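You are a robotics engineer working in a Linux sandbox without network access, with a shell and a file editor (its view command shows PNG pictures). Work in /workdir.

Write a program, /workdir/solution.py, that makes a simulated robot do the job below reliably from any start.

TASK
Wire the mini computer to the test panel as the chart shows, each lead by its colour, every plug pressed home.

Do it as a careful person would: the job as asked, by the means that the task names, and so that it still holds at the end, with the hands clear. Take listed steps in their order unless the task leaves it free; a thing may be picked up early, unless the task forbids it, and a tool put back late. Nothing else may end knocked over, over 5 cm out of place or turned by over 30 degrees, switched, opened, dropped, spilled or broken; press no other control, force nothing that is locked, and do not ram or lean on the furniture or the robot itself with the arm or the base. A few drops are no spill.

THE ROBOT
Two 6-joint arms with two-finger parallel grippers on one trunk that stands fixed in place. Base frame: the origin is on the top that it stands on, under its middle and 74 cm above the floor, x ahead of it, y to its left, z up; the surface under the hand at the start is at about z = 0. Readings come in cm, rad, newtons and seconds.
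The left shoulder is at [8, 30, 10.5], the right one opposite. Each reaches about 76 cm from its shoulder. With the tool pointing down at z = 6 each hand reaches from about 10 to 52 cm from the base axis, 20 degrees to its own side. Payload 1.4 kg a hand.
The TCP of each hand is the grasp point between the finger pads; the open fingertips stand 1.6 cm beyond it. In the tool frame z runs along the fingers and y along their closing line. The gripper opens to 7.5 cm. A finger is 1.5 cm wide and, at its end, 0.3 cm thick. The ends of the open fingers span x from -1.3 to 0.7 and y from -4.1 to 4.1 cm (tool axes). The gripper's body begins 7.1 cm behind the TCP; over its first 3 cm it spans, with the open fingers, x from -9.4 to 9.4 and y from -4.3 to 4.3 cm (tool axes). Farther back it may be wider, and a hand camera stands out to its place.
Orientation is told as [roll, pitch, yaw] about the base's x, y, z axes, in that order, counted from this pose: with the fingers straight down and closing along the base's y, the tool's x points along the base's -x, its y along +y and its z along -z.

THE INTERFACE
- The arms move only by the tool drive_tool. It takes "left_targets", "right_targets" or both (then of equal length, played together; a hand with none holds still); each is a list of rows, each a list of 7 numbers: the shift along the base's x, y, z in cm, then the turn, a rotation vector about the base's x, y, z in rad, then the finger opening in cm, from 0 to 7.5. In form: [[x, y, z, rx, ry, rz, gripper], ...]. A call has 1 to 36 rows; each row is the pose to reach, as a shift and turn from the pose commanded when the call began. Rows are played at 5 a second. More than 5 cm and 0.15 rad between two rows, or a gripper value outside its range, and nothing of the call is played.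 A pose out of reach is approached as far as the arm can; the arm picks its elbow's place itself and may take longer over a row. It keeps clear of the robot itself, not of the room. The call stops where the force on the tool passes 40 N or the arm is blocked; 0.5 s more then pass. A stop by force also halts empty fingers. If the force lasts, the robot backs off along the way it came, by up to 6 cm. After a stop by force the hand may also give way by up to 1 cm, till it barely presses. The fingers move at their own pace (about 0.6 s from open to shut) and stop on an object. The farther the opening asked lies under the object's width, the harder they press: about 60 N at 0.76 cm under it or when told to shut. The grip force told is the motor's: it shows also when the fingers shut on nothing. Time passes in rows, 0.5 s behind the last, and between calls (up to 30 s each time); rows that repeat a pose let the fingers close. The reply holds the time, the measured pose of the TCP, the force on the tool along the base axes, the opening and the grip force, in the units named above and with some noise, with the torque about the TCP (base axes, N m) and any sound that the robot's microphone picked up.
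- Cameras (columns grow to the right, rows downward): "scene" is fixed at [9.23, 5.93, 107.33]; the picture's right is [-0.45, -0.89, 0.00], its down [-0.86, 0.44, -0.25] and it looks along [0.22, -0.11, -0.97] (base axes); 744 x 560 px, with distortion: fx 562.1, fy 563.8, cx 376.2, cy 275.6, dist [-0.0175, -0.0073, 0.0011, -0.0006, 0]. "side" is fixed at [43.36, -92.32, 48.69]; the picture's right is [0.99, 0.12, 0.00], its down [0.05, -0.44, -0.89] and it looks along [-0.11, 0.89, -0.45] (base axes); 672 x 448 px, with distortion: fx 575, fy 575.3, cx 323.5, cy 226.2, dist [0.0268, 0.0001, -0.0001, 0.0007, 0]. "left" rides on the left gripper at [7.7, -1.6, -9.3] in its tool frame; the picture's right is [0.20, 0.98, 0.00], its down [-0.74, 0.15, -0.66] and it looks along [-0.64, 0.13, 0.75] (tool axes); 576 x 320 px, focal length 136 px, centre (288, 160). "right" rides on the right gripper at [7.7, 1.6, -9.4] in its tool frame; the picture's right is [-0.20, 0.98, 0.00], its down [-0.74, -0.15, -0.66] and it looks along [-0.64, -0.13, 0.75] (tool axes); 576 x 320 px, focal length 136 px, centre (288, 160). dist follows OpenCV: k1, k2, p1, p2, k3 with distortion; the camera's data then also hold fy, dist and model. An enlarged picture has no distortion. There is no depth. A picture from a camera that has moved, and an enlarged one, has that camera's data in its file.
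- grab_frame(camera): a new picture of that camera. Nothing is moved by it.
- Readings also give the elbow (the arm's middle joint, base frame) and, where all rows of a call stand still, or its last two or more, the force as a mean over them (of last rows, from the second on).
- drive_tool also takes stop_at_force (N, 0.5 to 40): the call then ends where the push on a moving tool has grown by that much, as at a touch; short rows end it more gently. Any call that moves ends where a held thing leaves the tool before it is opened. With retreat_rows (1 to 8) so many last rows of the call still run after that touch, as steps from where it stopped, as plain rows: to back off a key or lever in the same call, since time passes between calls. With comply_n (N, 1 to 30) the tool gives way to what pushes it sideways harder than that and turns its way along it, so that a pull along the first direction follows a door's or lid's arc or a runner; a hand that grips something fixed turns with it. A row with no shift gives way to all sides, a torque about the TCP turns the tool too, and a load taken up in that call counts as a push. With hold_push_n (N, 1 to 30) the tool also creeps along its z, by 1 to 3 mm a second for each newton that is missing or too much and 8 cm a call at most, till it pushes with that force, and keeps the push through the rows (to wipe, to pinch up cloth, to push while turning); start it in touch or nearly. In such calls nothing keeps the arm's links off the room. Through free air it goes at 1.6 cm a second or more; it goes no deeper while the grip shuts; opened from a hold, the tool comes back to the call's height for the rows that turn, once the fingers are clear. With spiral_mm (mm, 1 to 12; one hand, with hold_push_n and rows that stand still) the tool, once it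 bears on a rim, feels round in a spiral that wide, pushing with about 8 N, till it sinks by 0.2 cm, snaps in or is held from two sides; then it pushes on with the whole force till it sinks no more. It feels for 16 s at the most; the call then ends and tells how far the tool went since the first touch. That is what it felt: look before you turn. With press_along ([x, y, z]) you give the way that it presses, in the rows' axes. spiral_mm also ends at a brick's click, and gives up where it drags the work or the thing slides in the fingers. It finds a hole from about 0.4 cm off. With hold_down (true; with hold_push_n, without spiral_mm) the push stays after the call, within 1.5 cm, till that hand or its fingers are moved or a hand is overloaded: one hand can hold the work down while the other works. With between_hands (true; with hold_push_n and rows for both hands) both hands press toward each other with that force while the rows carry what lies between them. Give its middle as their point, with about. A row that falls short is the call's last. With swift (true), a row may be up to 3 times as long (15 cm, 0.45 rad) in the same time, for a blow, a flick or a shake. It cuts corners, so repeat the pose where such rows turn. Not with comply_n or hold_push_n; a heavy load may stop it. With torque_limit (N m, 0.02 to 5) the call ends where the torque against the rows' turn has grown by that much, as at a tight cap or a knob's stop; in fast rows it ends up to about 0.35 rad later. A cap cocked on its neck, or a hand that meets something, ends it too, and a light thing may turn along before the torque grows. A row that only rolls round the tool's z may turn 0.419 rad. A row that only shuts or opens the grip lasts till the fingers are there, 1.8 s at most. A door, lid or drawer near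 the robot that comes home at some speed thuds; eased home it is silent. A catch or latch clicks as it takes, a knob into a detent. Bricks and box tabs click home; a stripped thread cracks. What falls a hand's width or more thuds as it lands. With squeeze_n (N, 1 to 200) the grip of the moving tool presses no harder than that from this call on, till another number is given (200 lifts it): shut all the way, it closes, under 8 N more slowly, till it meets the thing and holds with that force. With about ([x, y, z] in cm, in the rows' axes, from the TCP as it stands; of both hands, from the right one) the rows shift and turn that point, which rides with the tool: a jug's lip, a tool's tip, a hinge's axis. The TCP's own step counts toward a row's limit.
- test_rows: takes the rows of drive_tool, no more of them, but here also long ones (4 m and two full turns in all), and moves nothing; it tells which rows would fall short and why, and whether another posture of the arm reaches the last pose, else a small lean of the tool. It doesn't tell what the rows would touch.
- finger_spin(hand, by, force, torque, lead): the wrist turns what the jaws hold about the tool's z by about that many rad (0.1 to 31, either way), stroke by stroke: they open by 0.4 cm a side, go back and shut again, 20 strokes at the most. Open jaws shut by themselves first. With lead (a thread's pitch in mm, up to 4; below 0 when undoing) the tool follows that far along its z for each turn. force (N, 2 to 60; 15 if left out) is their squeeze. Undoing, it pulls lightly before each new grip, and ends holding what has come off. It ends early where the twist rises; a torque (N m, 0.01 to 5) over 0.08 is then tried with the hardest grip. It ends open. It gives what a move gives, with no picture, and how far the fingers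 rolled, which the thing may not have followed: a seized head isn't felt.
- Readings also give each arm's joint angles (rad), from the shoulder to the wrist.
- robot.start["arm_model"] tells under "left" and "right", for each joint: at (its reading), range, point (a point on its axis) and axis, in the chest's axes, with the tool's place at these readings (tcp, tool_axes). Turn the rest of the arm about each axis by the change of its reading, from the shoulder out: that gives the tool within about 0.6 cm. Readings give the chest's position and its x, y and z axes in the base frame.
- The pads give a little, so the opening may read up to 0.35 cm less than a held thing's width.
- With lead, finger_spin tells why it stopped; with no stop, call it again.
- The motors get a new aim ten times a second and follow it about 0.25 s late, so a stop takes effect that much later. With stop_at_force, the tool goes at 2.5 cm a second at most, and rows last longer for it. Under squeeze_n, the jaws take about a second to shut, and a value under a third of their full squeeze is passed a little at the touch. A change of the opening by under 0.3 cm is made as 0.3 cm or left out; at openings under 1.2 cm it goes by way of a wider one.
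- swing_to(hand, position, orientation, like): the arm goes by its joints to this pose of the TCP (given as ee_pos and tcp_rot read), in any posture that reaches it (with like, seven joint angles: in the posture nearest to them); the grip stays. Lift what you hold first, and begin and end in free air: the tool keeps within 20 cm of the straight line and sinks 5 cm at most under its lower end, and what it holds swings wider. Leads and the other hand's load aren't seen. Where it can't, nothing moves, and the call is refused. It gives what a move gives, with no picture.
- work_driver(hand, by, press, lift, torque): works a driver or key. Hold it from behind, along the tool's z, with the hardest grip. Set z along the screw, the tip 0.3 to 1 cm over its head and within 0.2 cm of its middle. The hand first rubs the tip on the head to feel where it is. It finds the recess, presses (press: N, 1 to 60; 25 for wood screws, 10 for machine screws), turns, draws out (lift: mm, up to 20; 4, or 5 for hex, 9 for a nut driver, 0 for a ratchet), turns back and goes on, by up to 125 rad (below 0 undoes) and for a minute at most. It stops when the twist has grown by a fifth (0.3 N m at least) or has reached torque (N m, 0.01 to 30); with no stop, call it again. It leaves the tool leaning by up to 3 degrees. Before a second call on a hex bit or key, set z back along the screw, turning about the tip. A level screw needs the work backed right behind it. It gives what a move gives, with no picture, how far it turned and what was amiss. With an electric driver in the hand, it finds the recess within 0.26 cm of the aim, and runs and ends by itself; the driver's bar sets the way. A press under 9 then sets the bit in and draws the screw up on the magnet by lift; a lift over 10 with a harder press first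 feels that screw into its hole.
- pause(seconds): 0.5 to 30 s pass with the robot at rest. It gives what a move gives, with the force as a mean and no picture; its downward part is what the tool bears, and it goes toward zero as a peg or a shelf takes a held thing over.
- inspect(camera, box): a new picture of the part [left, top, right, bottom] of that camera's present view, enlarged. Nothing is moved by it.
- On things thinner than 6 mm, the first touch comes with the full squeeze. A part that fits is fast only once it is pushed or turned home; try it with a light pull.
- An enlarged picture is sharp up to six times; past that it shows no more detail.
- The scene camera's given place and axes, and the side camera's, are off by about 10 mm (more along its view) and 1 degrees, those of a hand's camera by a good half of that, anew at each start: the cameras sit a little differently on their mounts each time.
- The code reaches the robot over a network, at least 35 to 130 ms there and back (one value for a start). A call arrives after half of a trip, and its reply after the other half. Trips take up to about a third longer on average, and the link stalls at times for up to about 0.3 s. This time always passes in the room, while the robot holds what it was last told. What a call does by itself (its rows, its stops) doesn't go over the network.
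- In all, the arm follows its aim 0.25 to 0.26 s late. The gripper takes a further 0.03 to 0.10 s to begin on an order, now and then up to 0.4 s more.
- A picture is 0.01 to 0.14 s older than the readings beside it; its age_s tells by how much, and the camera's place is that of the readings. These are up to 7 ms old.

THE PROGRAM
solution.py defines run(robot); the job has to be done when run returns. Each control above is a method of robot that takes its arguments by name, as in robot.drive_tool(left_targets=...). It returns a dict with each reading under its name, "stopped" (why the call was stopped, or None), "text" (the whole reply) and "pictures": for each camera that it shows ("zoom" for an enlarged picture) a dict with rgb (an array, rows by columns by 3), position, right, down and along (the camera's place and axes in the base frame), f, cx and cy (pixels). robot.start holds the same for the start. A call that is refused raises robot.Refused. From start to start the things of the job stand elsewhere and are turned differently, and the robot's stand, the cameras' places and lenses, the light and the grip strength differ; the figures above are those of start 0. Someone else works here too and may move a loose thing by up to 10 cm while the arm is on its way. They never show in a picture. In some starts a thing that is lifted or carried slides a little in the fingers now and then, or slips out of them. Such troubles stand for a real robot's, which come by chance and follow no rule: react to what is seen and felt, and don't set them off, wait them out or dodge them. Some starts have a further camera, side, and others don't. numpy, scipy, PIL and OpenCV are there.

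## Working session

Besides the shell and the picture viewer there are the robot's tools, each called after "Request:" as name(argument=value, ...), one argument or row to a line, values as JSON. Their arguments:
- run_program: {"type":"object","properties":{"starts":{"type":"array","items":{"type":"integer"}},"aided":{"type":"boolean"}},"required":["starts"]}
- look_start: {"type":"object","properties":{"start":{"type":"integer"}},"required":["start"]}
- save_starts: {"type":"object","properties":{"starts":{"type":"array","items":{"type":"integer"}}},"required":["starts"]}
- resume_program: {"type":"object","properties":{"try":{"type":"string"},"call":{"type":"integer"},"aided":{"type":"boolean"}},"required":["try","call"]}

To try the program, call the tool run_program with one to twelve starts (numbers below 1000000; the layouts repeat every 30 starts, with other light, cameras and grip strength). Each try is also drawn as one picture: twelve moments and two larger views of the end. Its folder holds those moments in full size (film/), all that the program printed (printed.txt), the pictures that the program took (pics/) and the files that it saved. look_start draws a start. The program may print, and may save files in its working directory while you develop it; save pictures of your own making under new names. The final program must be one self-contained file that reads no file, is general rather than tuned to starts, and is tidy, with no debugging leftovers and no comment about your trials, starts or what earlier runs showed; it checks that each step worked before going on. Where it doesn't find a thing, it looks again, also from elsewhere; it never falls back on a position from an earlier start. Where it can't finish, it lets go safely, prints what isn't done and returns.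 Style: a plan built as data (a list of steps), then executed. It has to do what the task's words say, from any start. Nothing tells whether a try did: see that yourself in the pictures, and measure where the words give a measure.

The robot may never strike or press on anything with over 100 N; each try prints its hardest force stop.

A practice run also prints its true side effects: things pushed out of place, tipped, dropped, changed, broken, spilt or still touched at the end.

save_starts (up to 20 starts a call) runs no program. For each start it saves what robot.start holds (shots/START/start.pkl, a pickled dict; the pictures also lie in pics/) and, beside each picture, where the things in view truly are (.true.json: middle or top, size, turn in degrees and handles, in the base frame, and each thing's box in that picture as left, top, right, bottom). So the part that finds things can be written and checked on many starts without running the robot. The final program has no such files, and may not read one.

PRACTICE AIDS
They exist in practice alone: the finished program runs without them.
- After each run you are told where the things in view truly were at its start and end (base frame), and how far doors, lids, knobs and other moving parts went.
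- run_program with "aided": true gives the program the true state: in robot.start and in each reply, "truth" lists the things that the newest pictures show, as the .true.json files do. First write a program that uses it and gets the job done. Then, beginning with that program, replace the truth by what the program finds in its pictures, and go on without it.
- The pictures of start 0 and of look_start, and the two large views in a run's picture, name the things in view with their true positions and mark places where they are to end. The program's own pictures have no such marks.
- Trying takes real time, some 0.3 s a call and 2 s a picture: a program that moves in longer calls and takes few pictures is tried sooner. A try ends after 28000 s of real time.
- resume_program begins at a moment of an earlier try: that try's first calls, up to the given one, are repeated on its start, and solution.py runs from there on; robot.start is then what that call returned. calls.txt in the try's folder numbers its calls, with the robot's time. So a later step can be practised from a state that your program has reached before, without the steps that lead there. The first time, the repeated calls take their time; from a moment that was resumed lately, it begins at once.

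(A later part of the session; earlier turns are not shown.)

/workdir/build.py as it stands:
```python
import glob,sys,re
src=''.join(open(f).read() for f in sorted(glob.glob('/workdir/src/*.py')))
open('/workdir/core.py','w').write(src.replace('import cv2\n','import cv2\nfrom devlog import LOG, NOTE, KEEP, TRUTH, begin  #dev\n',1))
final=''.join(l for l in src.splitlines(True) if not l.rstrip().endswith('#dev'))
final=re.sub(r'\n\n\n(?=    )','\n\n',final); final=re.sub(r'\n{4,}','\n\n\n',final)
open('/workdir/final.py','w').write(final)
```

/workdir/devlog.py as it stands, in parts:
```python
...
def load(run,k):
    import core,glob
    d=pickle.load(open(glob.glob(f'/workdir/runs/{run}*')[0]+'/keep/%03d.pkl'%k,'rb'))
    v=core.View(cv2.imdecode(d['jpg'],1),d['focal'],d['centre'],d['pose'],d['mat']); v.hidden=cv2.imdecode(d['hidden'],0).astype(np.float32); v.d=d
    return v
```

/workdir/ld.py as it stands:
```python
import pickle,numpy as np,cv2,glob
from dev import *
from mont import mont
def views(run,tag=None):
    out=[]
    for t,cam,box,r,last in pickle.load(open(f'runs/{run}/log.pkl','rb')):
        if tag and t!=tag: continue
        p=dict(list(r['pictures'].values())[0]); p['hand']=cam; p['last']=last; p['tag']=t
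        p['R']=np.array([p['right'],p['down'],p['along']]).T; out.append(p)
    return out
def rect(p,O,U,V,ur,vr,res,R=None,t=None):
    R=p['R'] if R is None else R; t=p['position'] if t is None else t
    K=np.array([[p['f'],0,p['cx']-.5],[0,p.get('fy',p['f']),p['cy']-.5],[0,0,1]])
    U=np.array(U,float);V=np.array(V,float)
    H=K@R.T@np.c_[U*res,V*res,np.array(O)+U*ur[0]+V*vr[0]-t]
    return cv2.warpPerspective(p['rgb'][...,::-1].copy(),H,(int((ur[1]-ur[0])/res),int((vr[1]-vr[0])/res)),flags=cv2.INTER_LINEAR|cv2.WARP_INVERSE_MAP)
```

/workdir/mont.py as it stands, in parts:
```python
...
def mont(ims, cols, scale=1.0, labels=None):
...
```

View /workdir/start0/pics/000_scene.png

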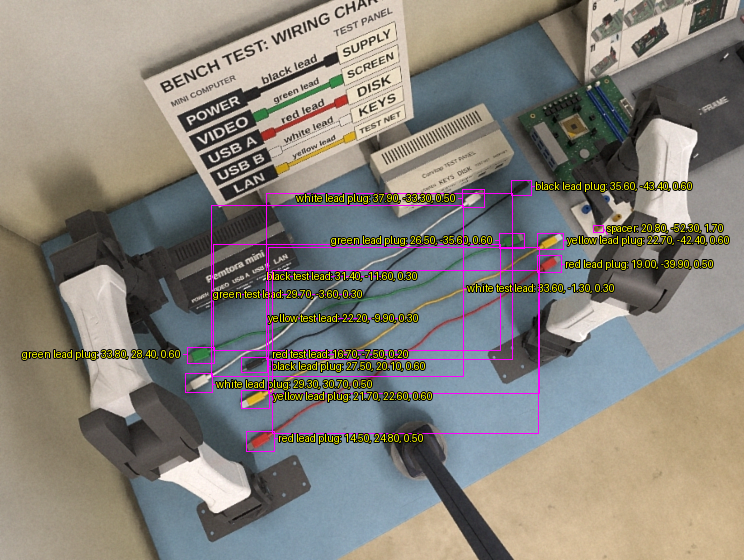

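```bash
cd /workdir && ls runs | tail -20; for d in runs/018*; do echo $d; grep -E "face|fingers" $d/out.txt | grep -v note; ls $d/keep | wc -l; done; cat reach.py; cat mont.py; cat lay.py
```

```text
009_start5
010_start0
011_start0
011_start6
012_start0
013_start0
014_start0
015_start3
016_start0
016_start3
017_start3
017_start7
018_start13
018_start20
018_start23
018_start25
018_start27
018_start29
018_start7
018_start9
runs/018_start13
fingers 0.811 [ 93.94 112.31 117.42]
face 0.796 21 [40.86 15.31  4.58  0.01 -0.01 -0.  ]
fingers 0.871 [ 94.81 119.67 131.58]
face 0.872 34 [ 40.95 -30.25   4.91  -0.01  -0.05  -0.  ]
12
runs/018_start20
fingers 0.83 [ 89.09 111.1  126.55]
face 0.721 21 [41.24  8.68  6.22 -0.07 -0.08  0.03]
fingers 0.899 [102.51 126.26 142.7 ]
face 0.869 34 [ 41.32 -34.92   5.07  -0.04  -0.03   0.07]
11
runs/018_start23
fingers 0.853 [ 93.18 131.46 160.56]
face 0.823 21 [40.59 14.58  4.72 -0.07 -0.02  0.09]
fingers 0.658 [122.33 147.73 162.02]
face 0.755 34 [ 40.95 -29.98   5.02   0.02  -0.04  -0.02]
13
runs/018_start25
fingers 0.867 [ 80.46  98.93 111.  ]
face 0.763 21 [40.42 15.7   3.95 -0.    0.02  0.03]
fingers 0.813 [100.79 124.5  142.68]
face 0.885 34 [ 40.26 -29.76   3.97   0.01   0.01   0.01]
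12
runs/018_start27
fingers 0.801 [ 84.25 103.95 119.52]
face 0.765 21 [41.34 14.21  5.63 -0.   -0.07 -0.02]
fingers 0.778 [ 88.51 111.04 137.59]
face 0.874 34 [ 39.74 -29.41   3.19   0.05   0.05  -0.03]
14
runs/018_start29
fingers 0.911 [ 83.32 100.32 110.88]
face 0.686 21 [41.45 14.67  5.49 -0.04 -0.06  0.08]
fingers 0.851 [ 99.96 118.35 127.91]
face 0.871 33 [ 40.64 -30.83   4.43  -0.04  -0.01   0.  ]
12
runs/018_start7
fingers 0.828 [ 92.03 110.35 120.94]
face 0.794 21 [39.64 15.82  3.15 -0.03  0.06  0.04]
fingers 0.828 [111.69 132.51 140.98]
face 0.654 34 [ 40.79 -30.18   4.5   -0.05  -0.01   0.08]
13
runs/018_start9
fingers 0.757 [ 82.63 110.63 126.43]
face 0.77 21 [40.28 15.77  3.83 -0.    0.02  0.03]
fingers 0.781 [ 97.35 123.79 140.08]
face 0.837 34 [ 40.85 -30.6    4.66  -0.05  -0.03   0.02]
13
from ld import *; import json
st=pickle.load(open('shots/0/start.pkl','rb')); K={h:Kin(st,h) for h in('left','right')}
def feas(h,P,yaw,pit):
    R=rpy(0,-pit,yaw); p=np.array([P[0],P[1],0.1])-R@[.6,0,1.6]
    w=p-R[:,2]*16.5; az=np.arctan2(w[1]-(30 if h=='left' else -30),w[0]-6); q=K[h].at.copy(); q[0]=az*K[h].ax[0,2]; q[5]=0
    q,e=K[h].ik(p,R,q); m=np.minimum(q-K[h].lim[:,0],K[h].lim[:,1]-q)
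    return e<.05 and m.min()>.06,q
def plugs(s):
    th={}
    for f in glob.glob(f'shots/{s}/pics/*.true.json'):
        for t in json.load(open(f))['things']:
            if 'plug' in t['name']: th[(t['name'].split()[0],'left' if t['centre'][1]>0 else 'right')]=t
    return th
if __name__=='__main__':
    for h,sg in(('left',1),):
      for name,yaw,pit in (('p25 y90',90,25),('p25 y70',70,25),('p25 y45',45,25),('p0 y90',90,0),('rev p0',-90,0)):
        print(name)
        for y in range(50,5,-4): print('%3d'%y,''.join('#' if feas(h,(x,y*sg),np.radians(yaw*sg),np.radians(pit))[0] else ('o' if feas('right',(x,y),np.radians(yaw),np.radians(pit))[0] else '.') for x in range(10,46,2)))
    for off in (0,15,25):
        n={'left':0,'right':0}
        for s in range(30):
            for (c,h),t in plugs(s).items():
                yaw=(t['yaw']+90+180)%360-180; yaw-=np.sign(yaw)*off
                n[h]+=feas(h,t['centre'],np.radians(yaw),np.radians(25))[0]
        print(off,n)
import sys, cv2, numpy as np
def mont(ims, cols, scale=1.0, labels=None):
    ims=[cv2.imread(i) if isinstance(i,str) else i for i in ims]
    h=max(i.shape[0] for i in ims); w=max(i.shape[1] for i in ims)
    rows=(len(ims)+cols-1)//cols
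    out=np.zeros((rows*h,cols*w,3),np.uint8)
    for k,i in enumerate(ims):
        if i.ndim==2: i=cv2.cvtColor(i,cv2.COLOR_GRAY2BGR)
        i=np.ascontiguousarray(i)
        if labels: cv2.putText(i,str(labels[k]),(3,14),0,0.5,(0,0,255),2)
        out[k//cols*h:k//cols*h+i.shape[0],k%cols*w:k%cols*w+i.shape[1]]=i
    if scale!=1: out=cv2.resize(out,None,fx=scale,fy=scale,interpolation=cv2.INTER_AREA if scale<1 else cv2.INTER_CUBIC)
    return out
if __name__=='__main__':
    cv2.imwrite(sys.argv[1],mont(sys.argv[4:],int(sys.argv[2]),float(sys.argv[3])))
from reach import plugs
import numpy as np,cv2
from mont import mont
COL={'black':(0,0,0),'green':(0,160,0),'red':(0,0,230),'white':(255,255,255),'yellow':(0,220,240)}
ims=[]
for s in range(30):
    im=np.full((140,380,3),(190,160,120),np.uint8); P=plugs(s); px=lambda x,y:(int((48-y)*3.7),int((47-x)*3.7))
    cv2.rectangle(im,px(47,26.2),px(40.6,5),(60,60,60),-1); cv2.rectangle(im,px(47,-17),px(40.6,-42.2),(200,215,220),-1)
    for y in(30,-30): cv2.circle(im,px(6,y),20,(30,30,30),-1)
    for c in COL:
        e=[P.get((c,h)) for h in('left','right')]
        if all(e): cv2.line(im,px(*e[0]['centre'][:2]),px(*e[1]['centre'][:2]),COL[c],1,16)
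        for t in e:
            if t: a=np.radians(t['yaw']+90); d=np.array([np.cos(a),np.sin(a)])*2.5; q=np.array(t['centre'][:2]); cv2.line(im,px(*(q-d)),px(*(q+d)),COL[c],4)
    ims.append(im)
    near=[(c,h[0],t['centre'][:2]) for (c,h),t in P.items() if t['centre'][0]>36 and(2<t['centre'][1]<30 or -45<t['centre'][1]<-14)]
    base=[(c,h[0],t['centre'][:2]) for (c,h),t in P.items() if np.hypot(t['centre'][0]-6,abs(t['centre'][1])-30)<11]
    up=[(c,h[0],t['centre'],t['tilt']) for (c,h),t in P.items() if t['centre'][2]>.65]
    print(s,*[f'{c[0]}{h}{x}' for c,h,x in near],'|',*[f'{c[0]}{h}{x}' for c,h,x in base],'|',*[f'{c[0]}{h}{x[2]},{t}' for c,h,x,t in up])
cv2.imwrite('v/a.png',mont(ims,4,1,list(range(30))))
```

```bash
cd /workdir && python3 lay.py; python3 - <<'E'
import json,glob
for s in range(30):
    th={}
    for f in glob.glob(f'shots/{s}/pics/*.true.json'):
        for t in json.load(open(f))['things']:
            if 'plug' not in t['name'] and 'lead' not in t['name']: th[t['name']]=t.get('centre') or t.get('top')
    print(s,th)
E
```

```text
0 wr[37.9, -33.3] | rl[14.5, 24.8] |
1 wr[36.7, -40.9] | rl[16.7, 27.6] rr[11.9, -37.2] |
2 | |
3 gr[36.3, -30.0] | rl[14.9, 30.8] | wl0.7,90
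4 | br[11.9, -32.0] rl[12.8, 25.8] |
5 gr[36.9, -41.8] | |
6 gr[37.3, -30.5] wl[36.1, 21.9] | |
7 wl[38.7, 21.0] | rr[13.6, -33.7] |
8 | rr[12.6, -22.2] |
9 wr[38.7, -31.3] | rl[10.9, 21.9] |
10 | rr[11.5, -27.3] yl[11.8, 24.1] |
11 wl[37.9, 20.2] wr[37.5, -44.7] | |
12 gr[36.2, -29.8] | |
13 wl[38.5, 24.8] wr[37.5, -40.1] | | yl0.7,91
14 wl[38.2, 22.5] | |
15 gr[38.0, -33.9] wl[37.3, 21.1] | |
16 gr[38.0, -32.4] wl[36.8, 17.7] | rr[12.8, -28.4] |
17 br[38.6, -26.3] wl[36.6, 20.2] | rr[16.2, -26.1] yl[15.3, 24.7] |
18 gr[38.6, -25.0] | rl[13.1, 30.5] rr[15.9, -34.3] |
19 | rl[13.5, 27.3] |
20 wl[39.2, 14.3] yr[36.2, -34.2] | bl[14.1, 23.2] |
21 | br[13.0, -37.5] |
22 br[36.5, -39.8] | rl[14.4, 36.7] rr[14.9, -28.2] |
23 wl[38.8, 18.9] | |
24 | br[16.2, -31.7] |
25 br[38.4, -29.0] wl[37.8, 22.7] | |
26 | rr[11.8, -24.2] |
27 | | gr0.8,92
28 gr[37.3, -34.4] wl[38.0, 19.2] | |
29 br[38.2, -26.2] gl[41.7, 29.6] gr[38.4, -35.0] wl[37.3, 22.6] | rl[13.0, 25.8] rr[11.9, -39.1] | gl0.8,91
0 {'spacer': [20.8, -52.3, 1.7]}
1 {'thumb nut': [25.2, -52.3, 1.6]}
2 {'wiring chart': [61.3, -12.8, 17.9]}
3 {'thumb nut': [25.2, -52.3, 1.6]}
4 {'new mainboard': [34.5, -56.5, 4.2]}
5 {'wiring chart': [61.5, -10.3, 17.9]}
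6 {'thumb nut': [25.2, -52.3, 1.6]}
7 {'wiring chart': [61.2, -10.6, 17.9]}
8 {'new mainboard': [34.5, -56.5, 4.2]}
9 {'spacer': [20.8, -52.3, 1.7]}
10 {'new mainboard': [34.5, -56.5, 4.2]}
11 {'thumb nut': [25.2, -52.3, 1.6]}
12 {'wiring chart': [61.2, -12.6, 17.9]}
13 {'thumb nut': [25.2, -52.3, 1.6]}
14 {'spacer': [20.8, -52.3, 1.7]}
15 {'thumb nut': [25.2, -52.3, 1.6]}
16 {'spacer': [20.8, -52.3, 1.7]}
17 {'thumb nut': [25.2, -52.3, 1.6]}
18 {'new mainboard': [39.5, -56.5, 4.2]}
19 {'thumb nut': [25.2, -52.3, 1.6]}
20 {'wiring chart': [62.1, -13.9, 17.9]}
21 {'spacer': [20.8, -52.3, 1.7]}
22 {'new mainboard': [39.5, -56.5, 4.2]}
23 {'thumb nut': [25.2, -52.3, 1.6]}
24 {'thumb nut': [25.2, -52.3, 1.6]}
25 {'thumb nut': [25.2, -52.3, 1.6]}
26 {'wiring chart': [56.5, -7.0, 17.9]}
27 {'spacer': [20.8, -52.3, 1.7]}
28 {'spacer': [20.8, -52.3, 1.7]}
29 {'thumb nut': [25.2, -52.3, 1.6]}
```

View /workdir/v/a.png

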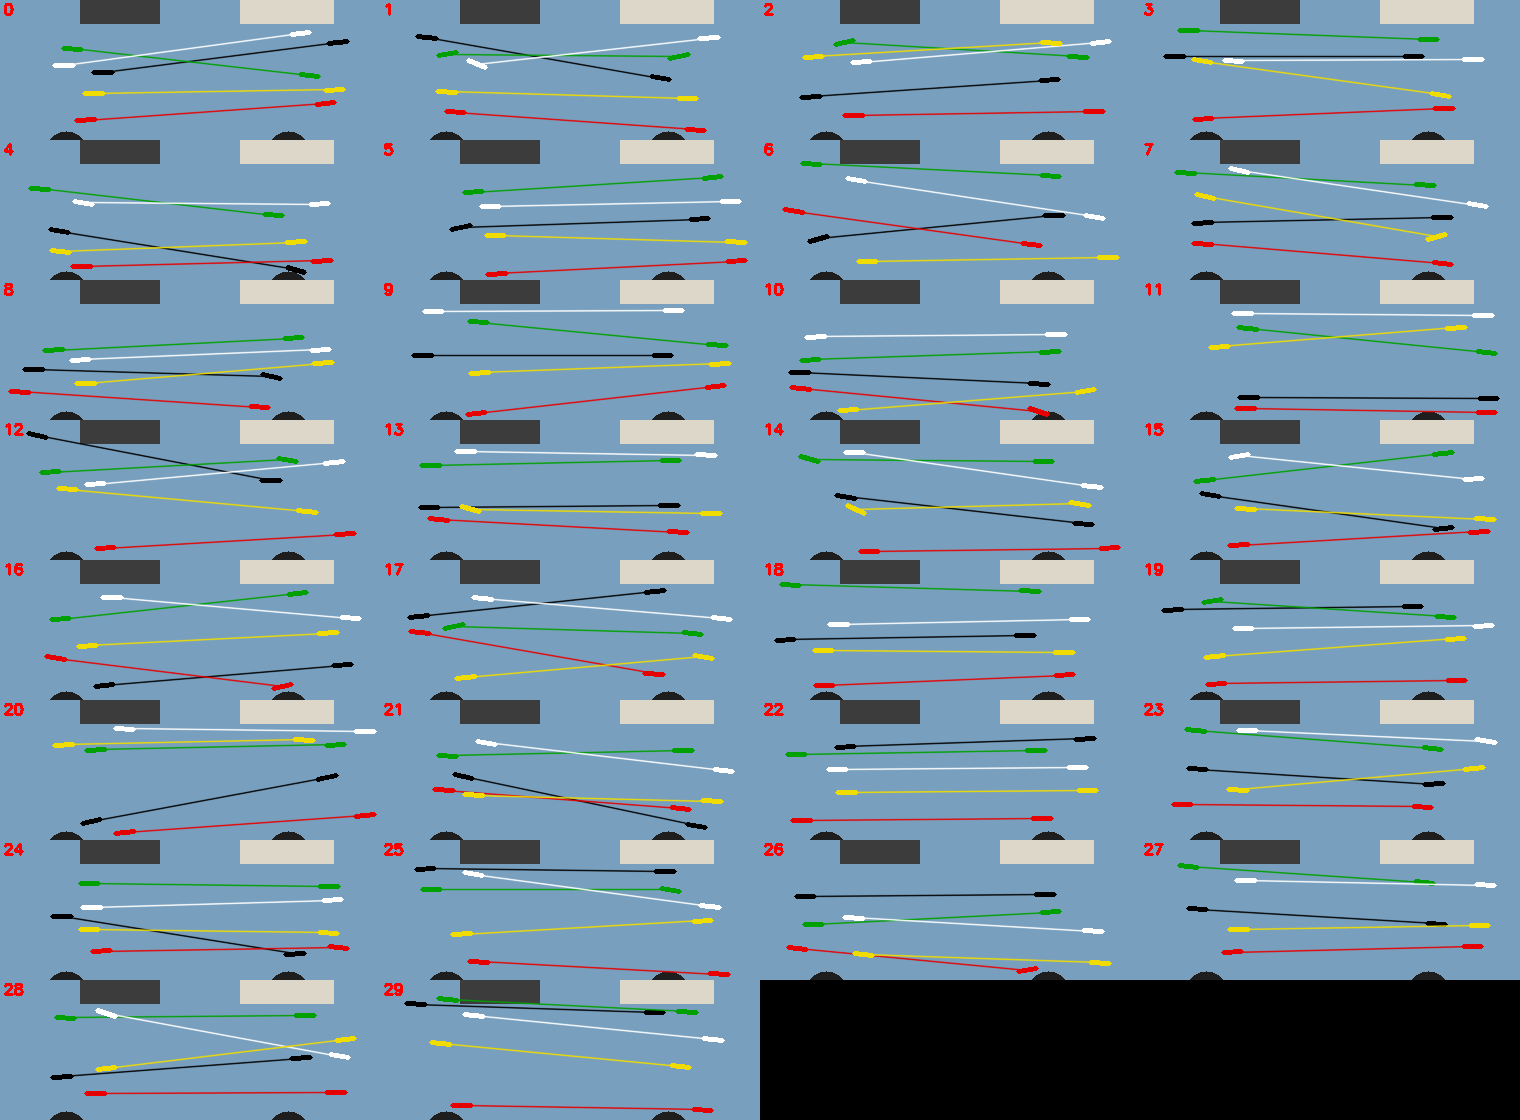

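```bash
cd /workdir && python3 - <<'E'
import pickle,numpy as np,cv2
from mont import mont
ims=[]
for s in range(30):
    st=pickle.load(open(f'shots/{s}/start.pkl','rb')); p=st['pictures']['scene']
    R=np.array([p['right'],p['down'],p['along']]); C=np.array(p['position'])
    ys=np.arange(55,-65,-.32); xs=np.arange(68,0,-.32)
    X,Y=np.meshgrid(xs,ys,indexing='ij'); P=np.stack([X,Y,0*X+3],-1)
    q=(P-C)@R.T; u=p['f']*q[...,0]/q[...,2]+p['cx']; v=p['f']*q[...,1]/q[...,2]+p['cy']
    ims.append(cv2.remap(np.ascontiguousarray(np.array(p['rgb'])[...,::-1]),u.astype(np.float32),v.astype(np.float32),1))
cv2.imwrite('v/a.png',mont(ims,5,1,list(range(30))))
E
```

```text
(no output)
```

View /workdir/v/a.png

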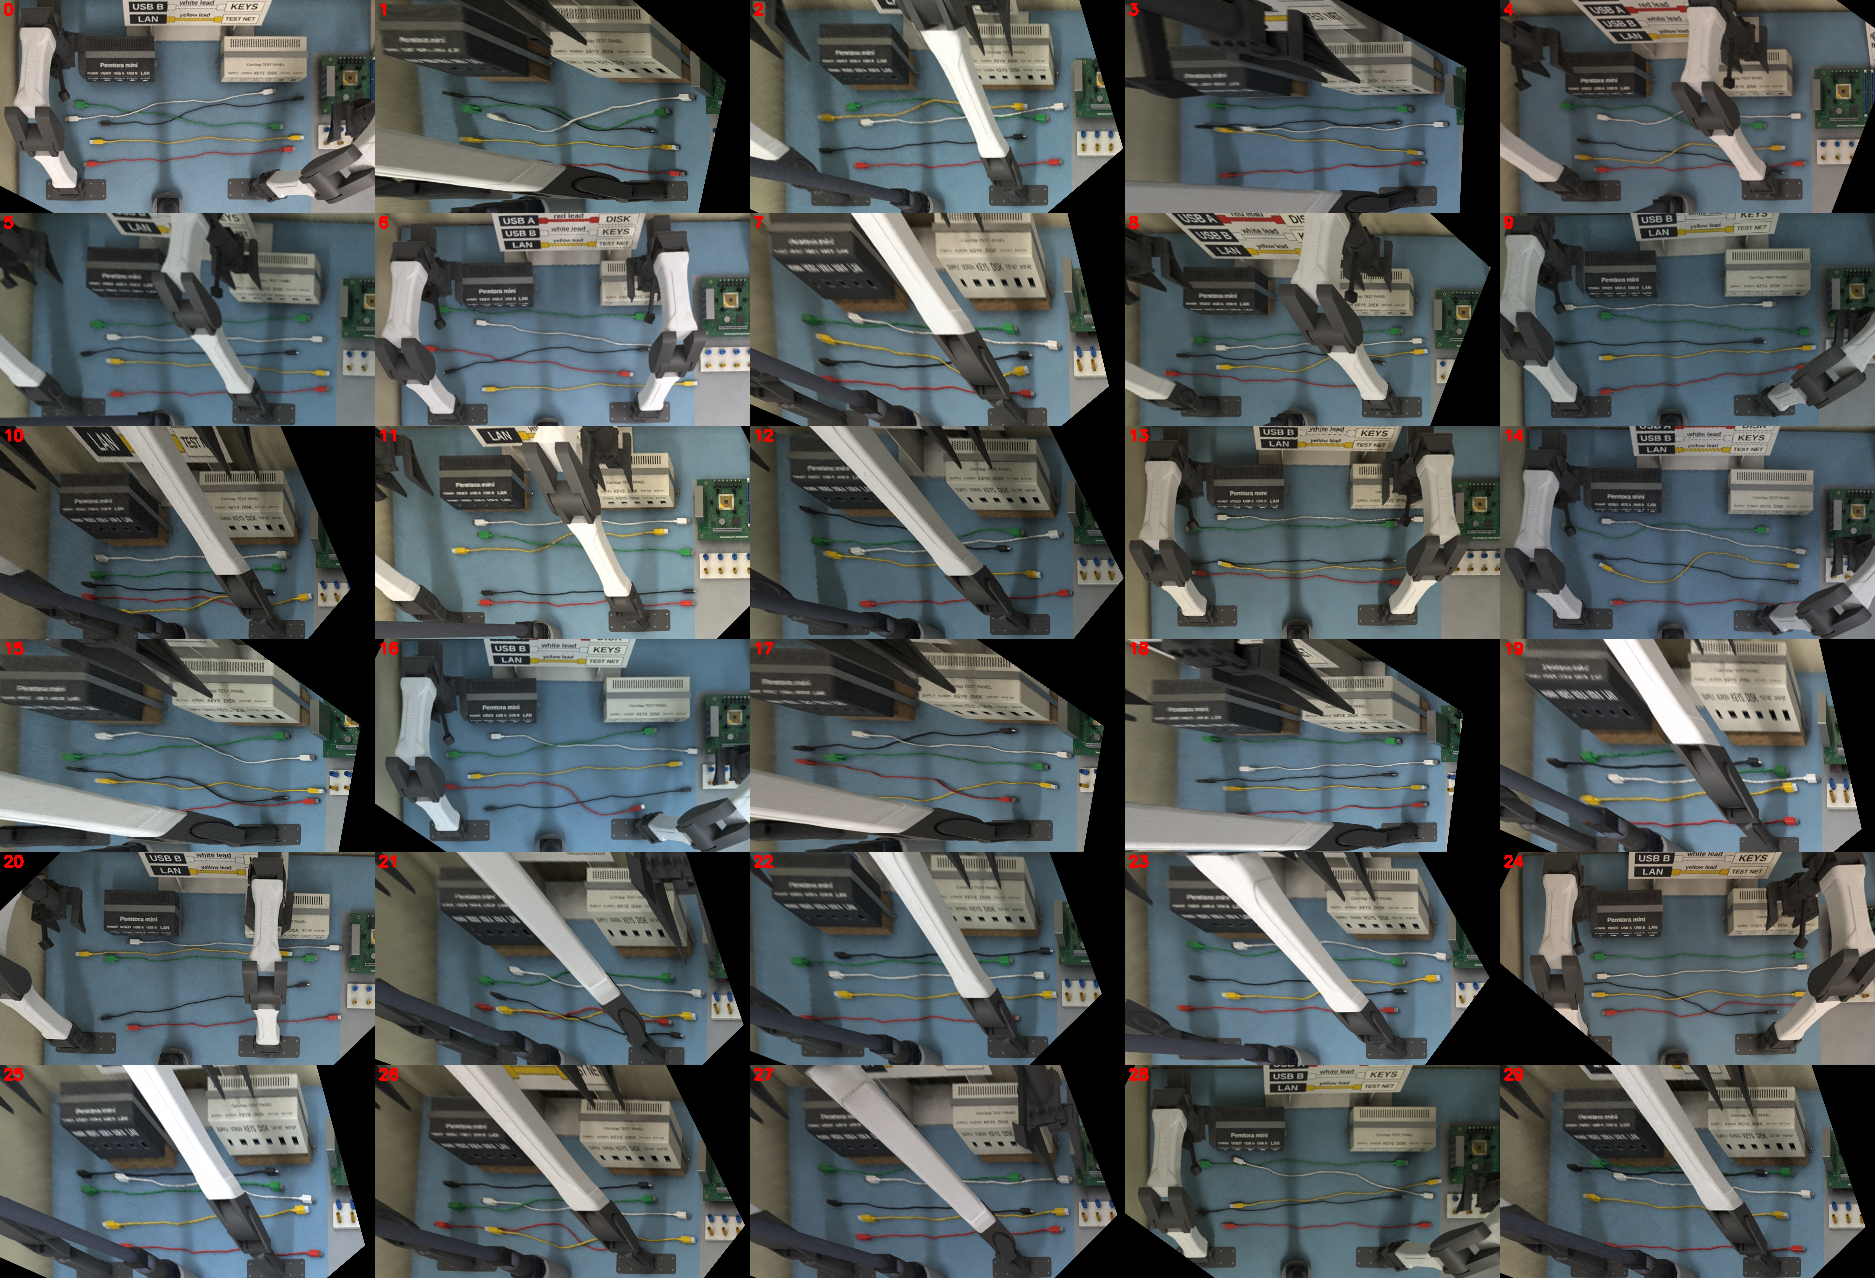

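```bash
cd /workdir && python3 build.py && cat > t1.py <<'E'
import pickle,glob,devlog,numpy as np,cv2
from core import *
from mont import mont
ims=[];lab=[]
for d in sorted(glob.glob('runs/018*')):
    o=pickle.load(open(d+'/o.pkl','rb'))
    for k,v in o.items():
        if isinstance(k,int) and v[0]=='black':
            V=devlog.load(d[5:]+'/',k) if 0 else devlog.load(d[5:],k); ims.append(V.rgb[...,::-1].astype(np.uint8)); lab.append(f'{d[9:]} {k}')
cv2.imwrite('v/a.png',mont(ims,3,.9,lab)); print(len(ims),ims[0].shape)
E
python3 t1.py
```

```text
13 (320, 576, 3)
```

View /workdir/v/a.png

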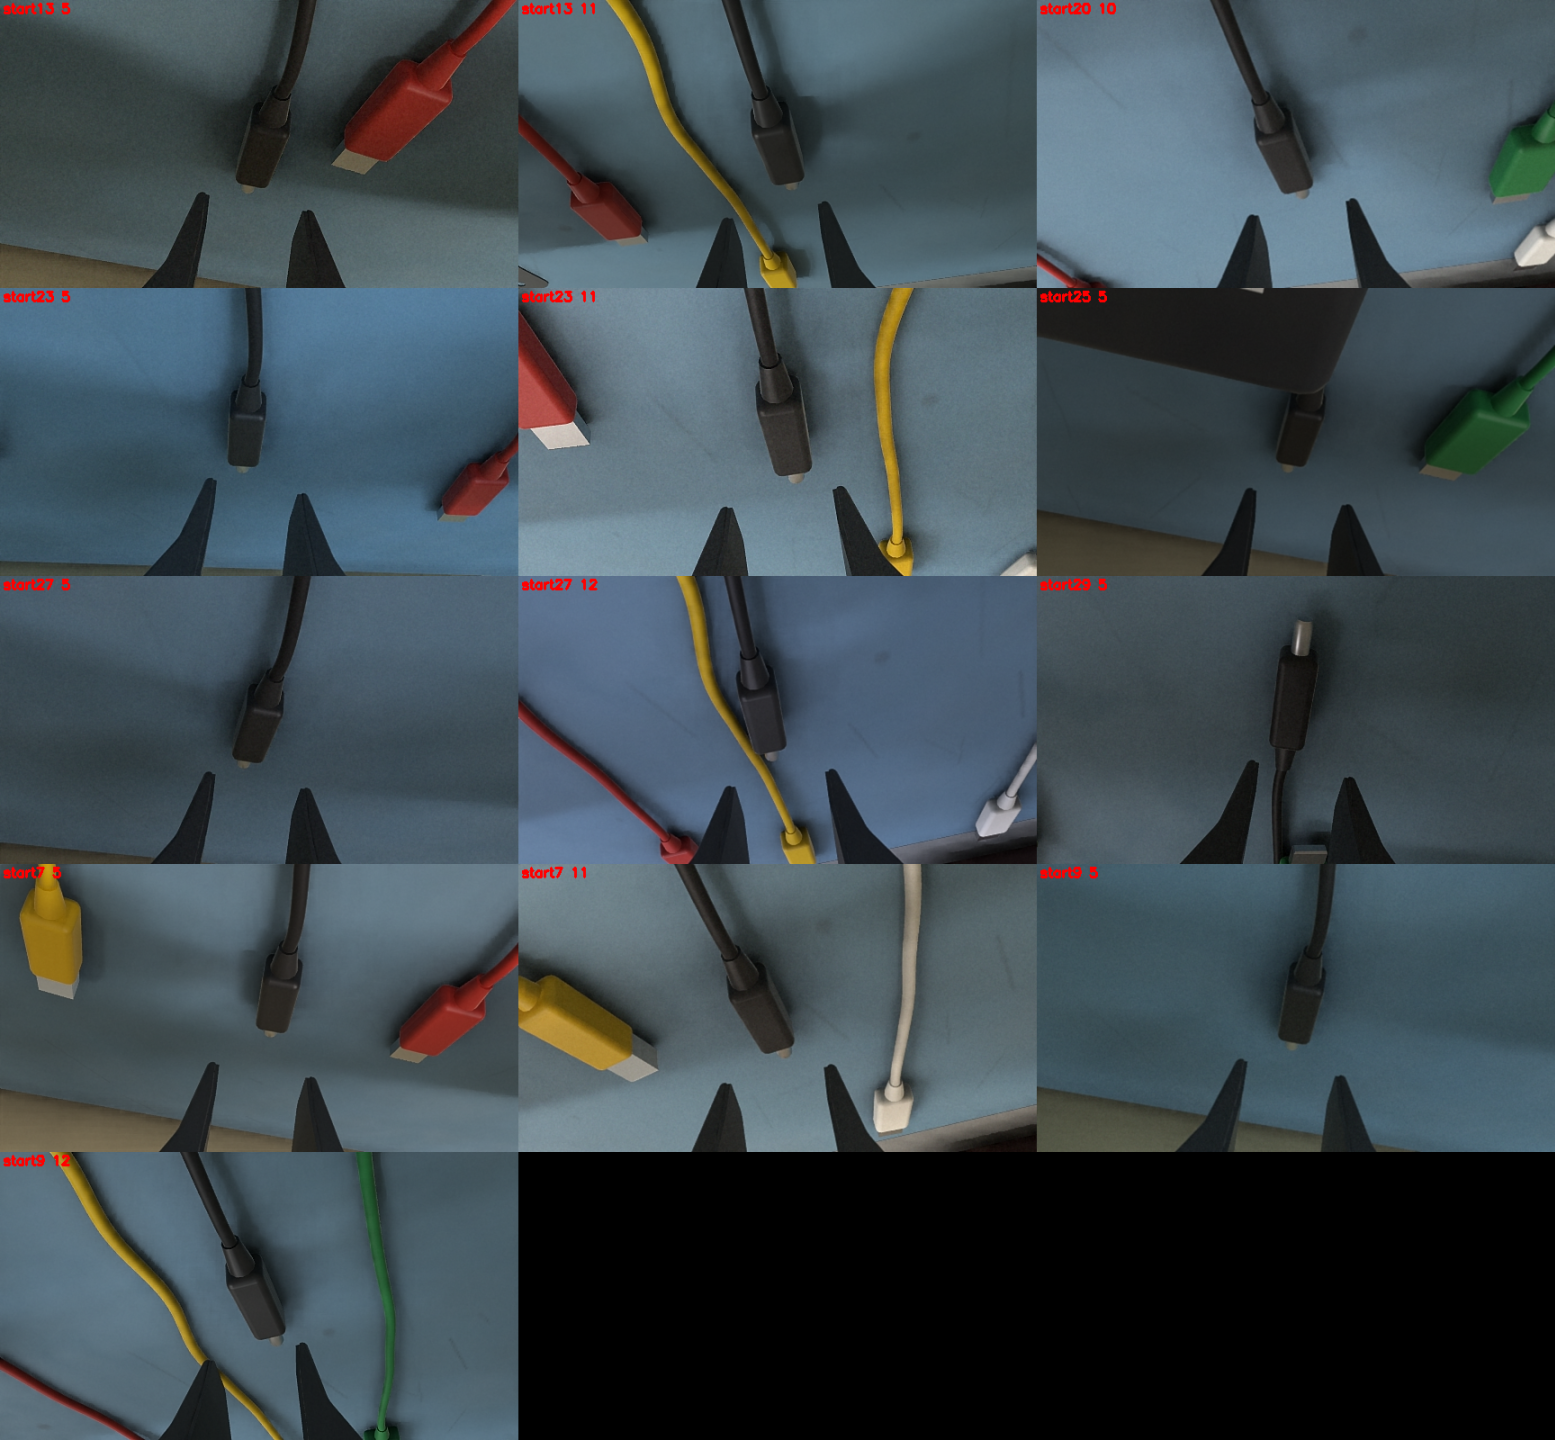

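```bash
cd /workdir && cat > t1.py <<'E'
import pickle,glob,devlog,numpy as np,cv2
from core import *
from mont import mont
ims=[];lab=[]
for d in sorted(glob.glob('runs/018*')):
    o=pickle.load(open(d+'/o.pkl','rb'))
    for k,v in o.items():
        if isinstance(k,int) and v[0]=='black':
            V=devlog.load(d[5:],k)
            L=np.log((cv2.GaussianBlur(V.rgb,(0,0),1.)+6)/V.mat)
            a=(L[...,0]-L[...,2])[40:260,190:390]; b=-L[...,2][40:260,190:390]
            ims+= [cv2.applyColorMap(np.clip((a+.2)/.8*255,0,255).astype(np.uint8),cv2.COLORMAP_TURBO),cv2.applyColorMap(np.clip(b/1.6*255,0,255).astype(np.uint8),cv2.COLORMAP_TURBO)]; lab+=[f'{d[9:]} {k}','']
cv2.imwrite('v/a.png',mont(ims,8,1,lab)); print(len(ims),ims[0].shape)
E
python3 t1.py
```

```text
26 (220, 200, 3)
```

View /workdir/v/a.png

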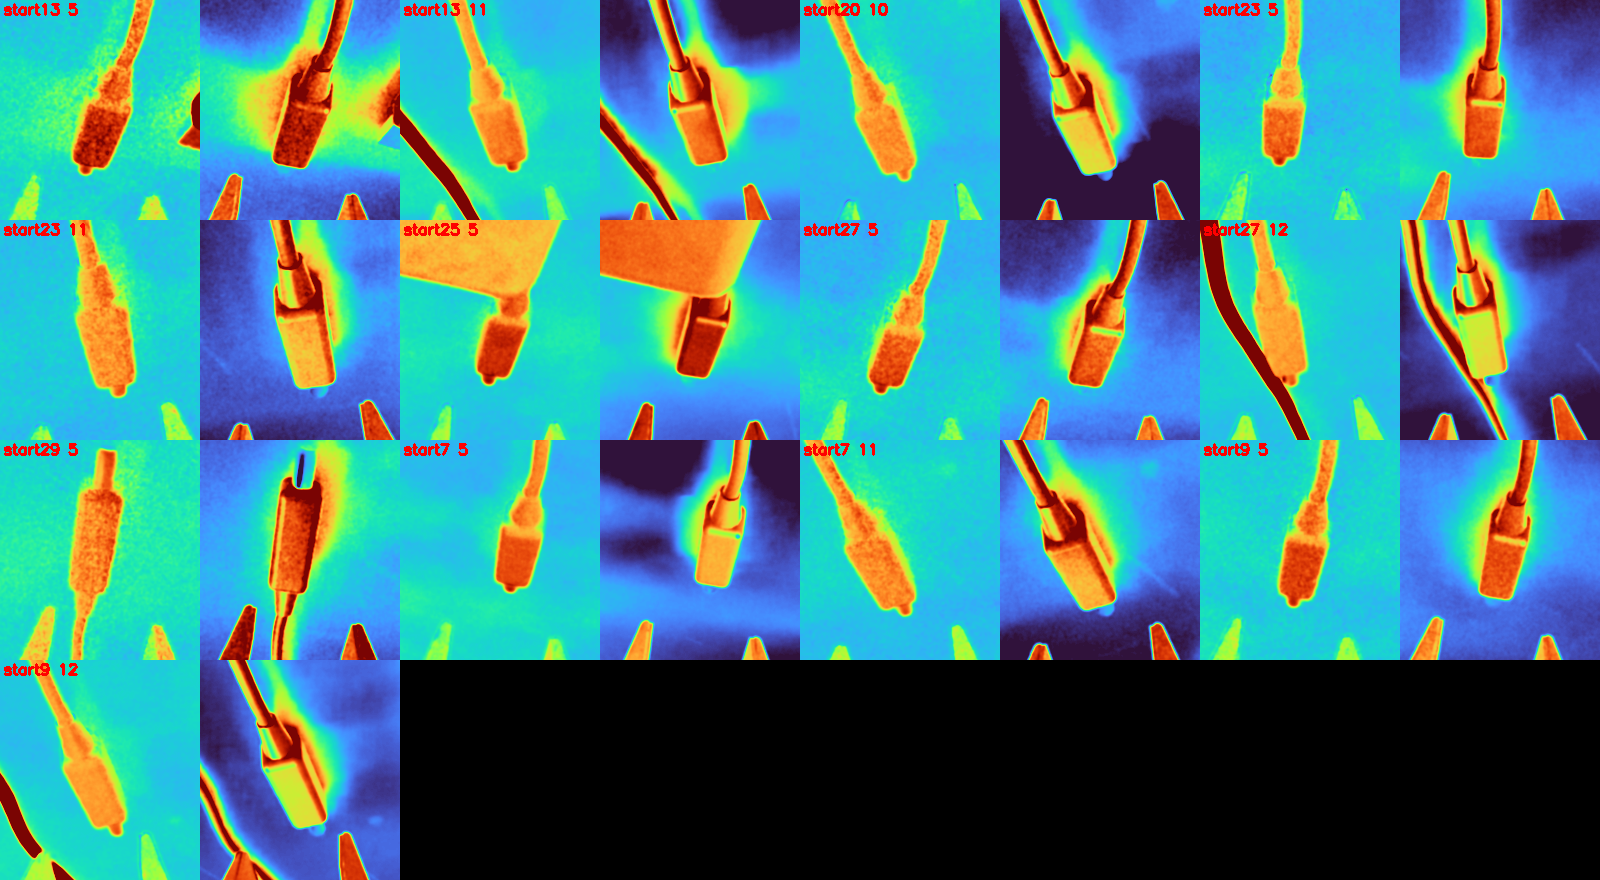

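```bash
cd /workdir && ls runs/016_start0 runs/016_start0/film runs/016_start3/film; python3 mont.py v/a.png 3 0.8 $(ls runs/016_start0/film/*.{png,jpg} 2>/dev/null | head -12)
```

```text
runs/016_start0:
calls.txt
film
film.png
keep
notes
out.txt
pics
printed.txt
solution.py

runs/016_start0/film:
00_0s.png
01_22s.png
02_63s.png
03_87s.png
04_129s.png
05_162s.png
06_230s.png
07_291s.png
08_410s.png
09_510s.png
10_668s.png
11_732s.png

runs/016_start3/film:
00_0s.png
01_33s.png
02_74s.png
03_110s.png
04_155s.png
05_218s.png
06_275s.png
07_385s.png
08_528s.png
09_656s.png
10_768s.png
11_888s.png
```

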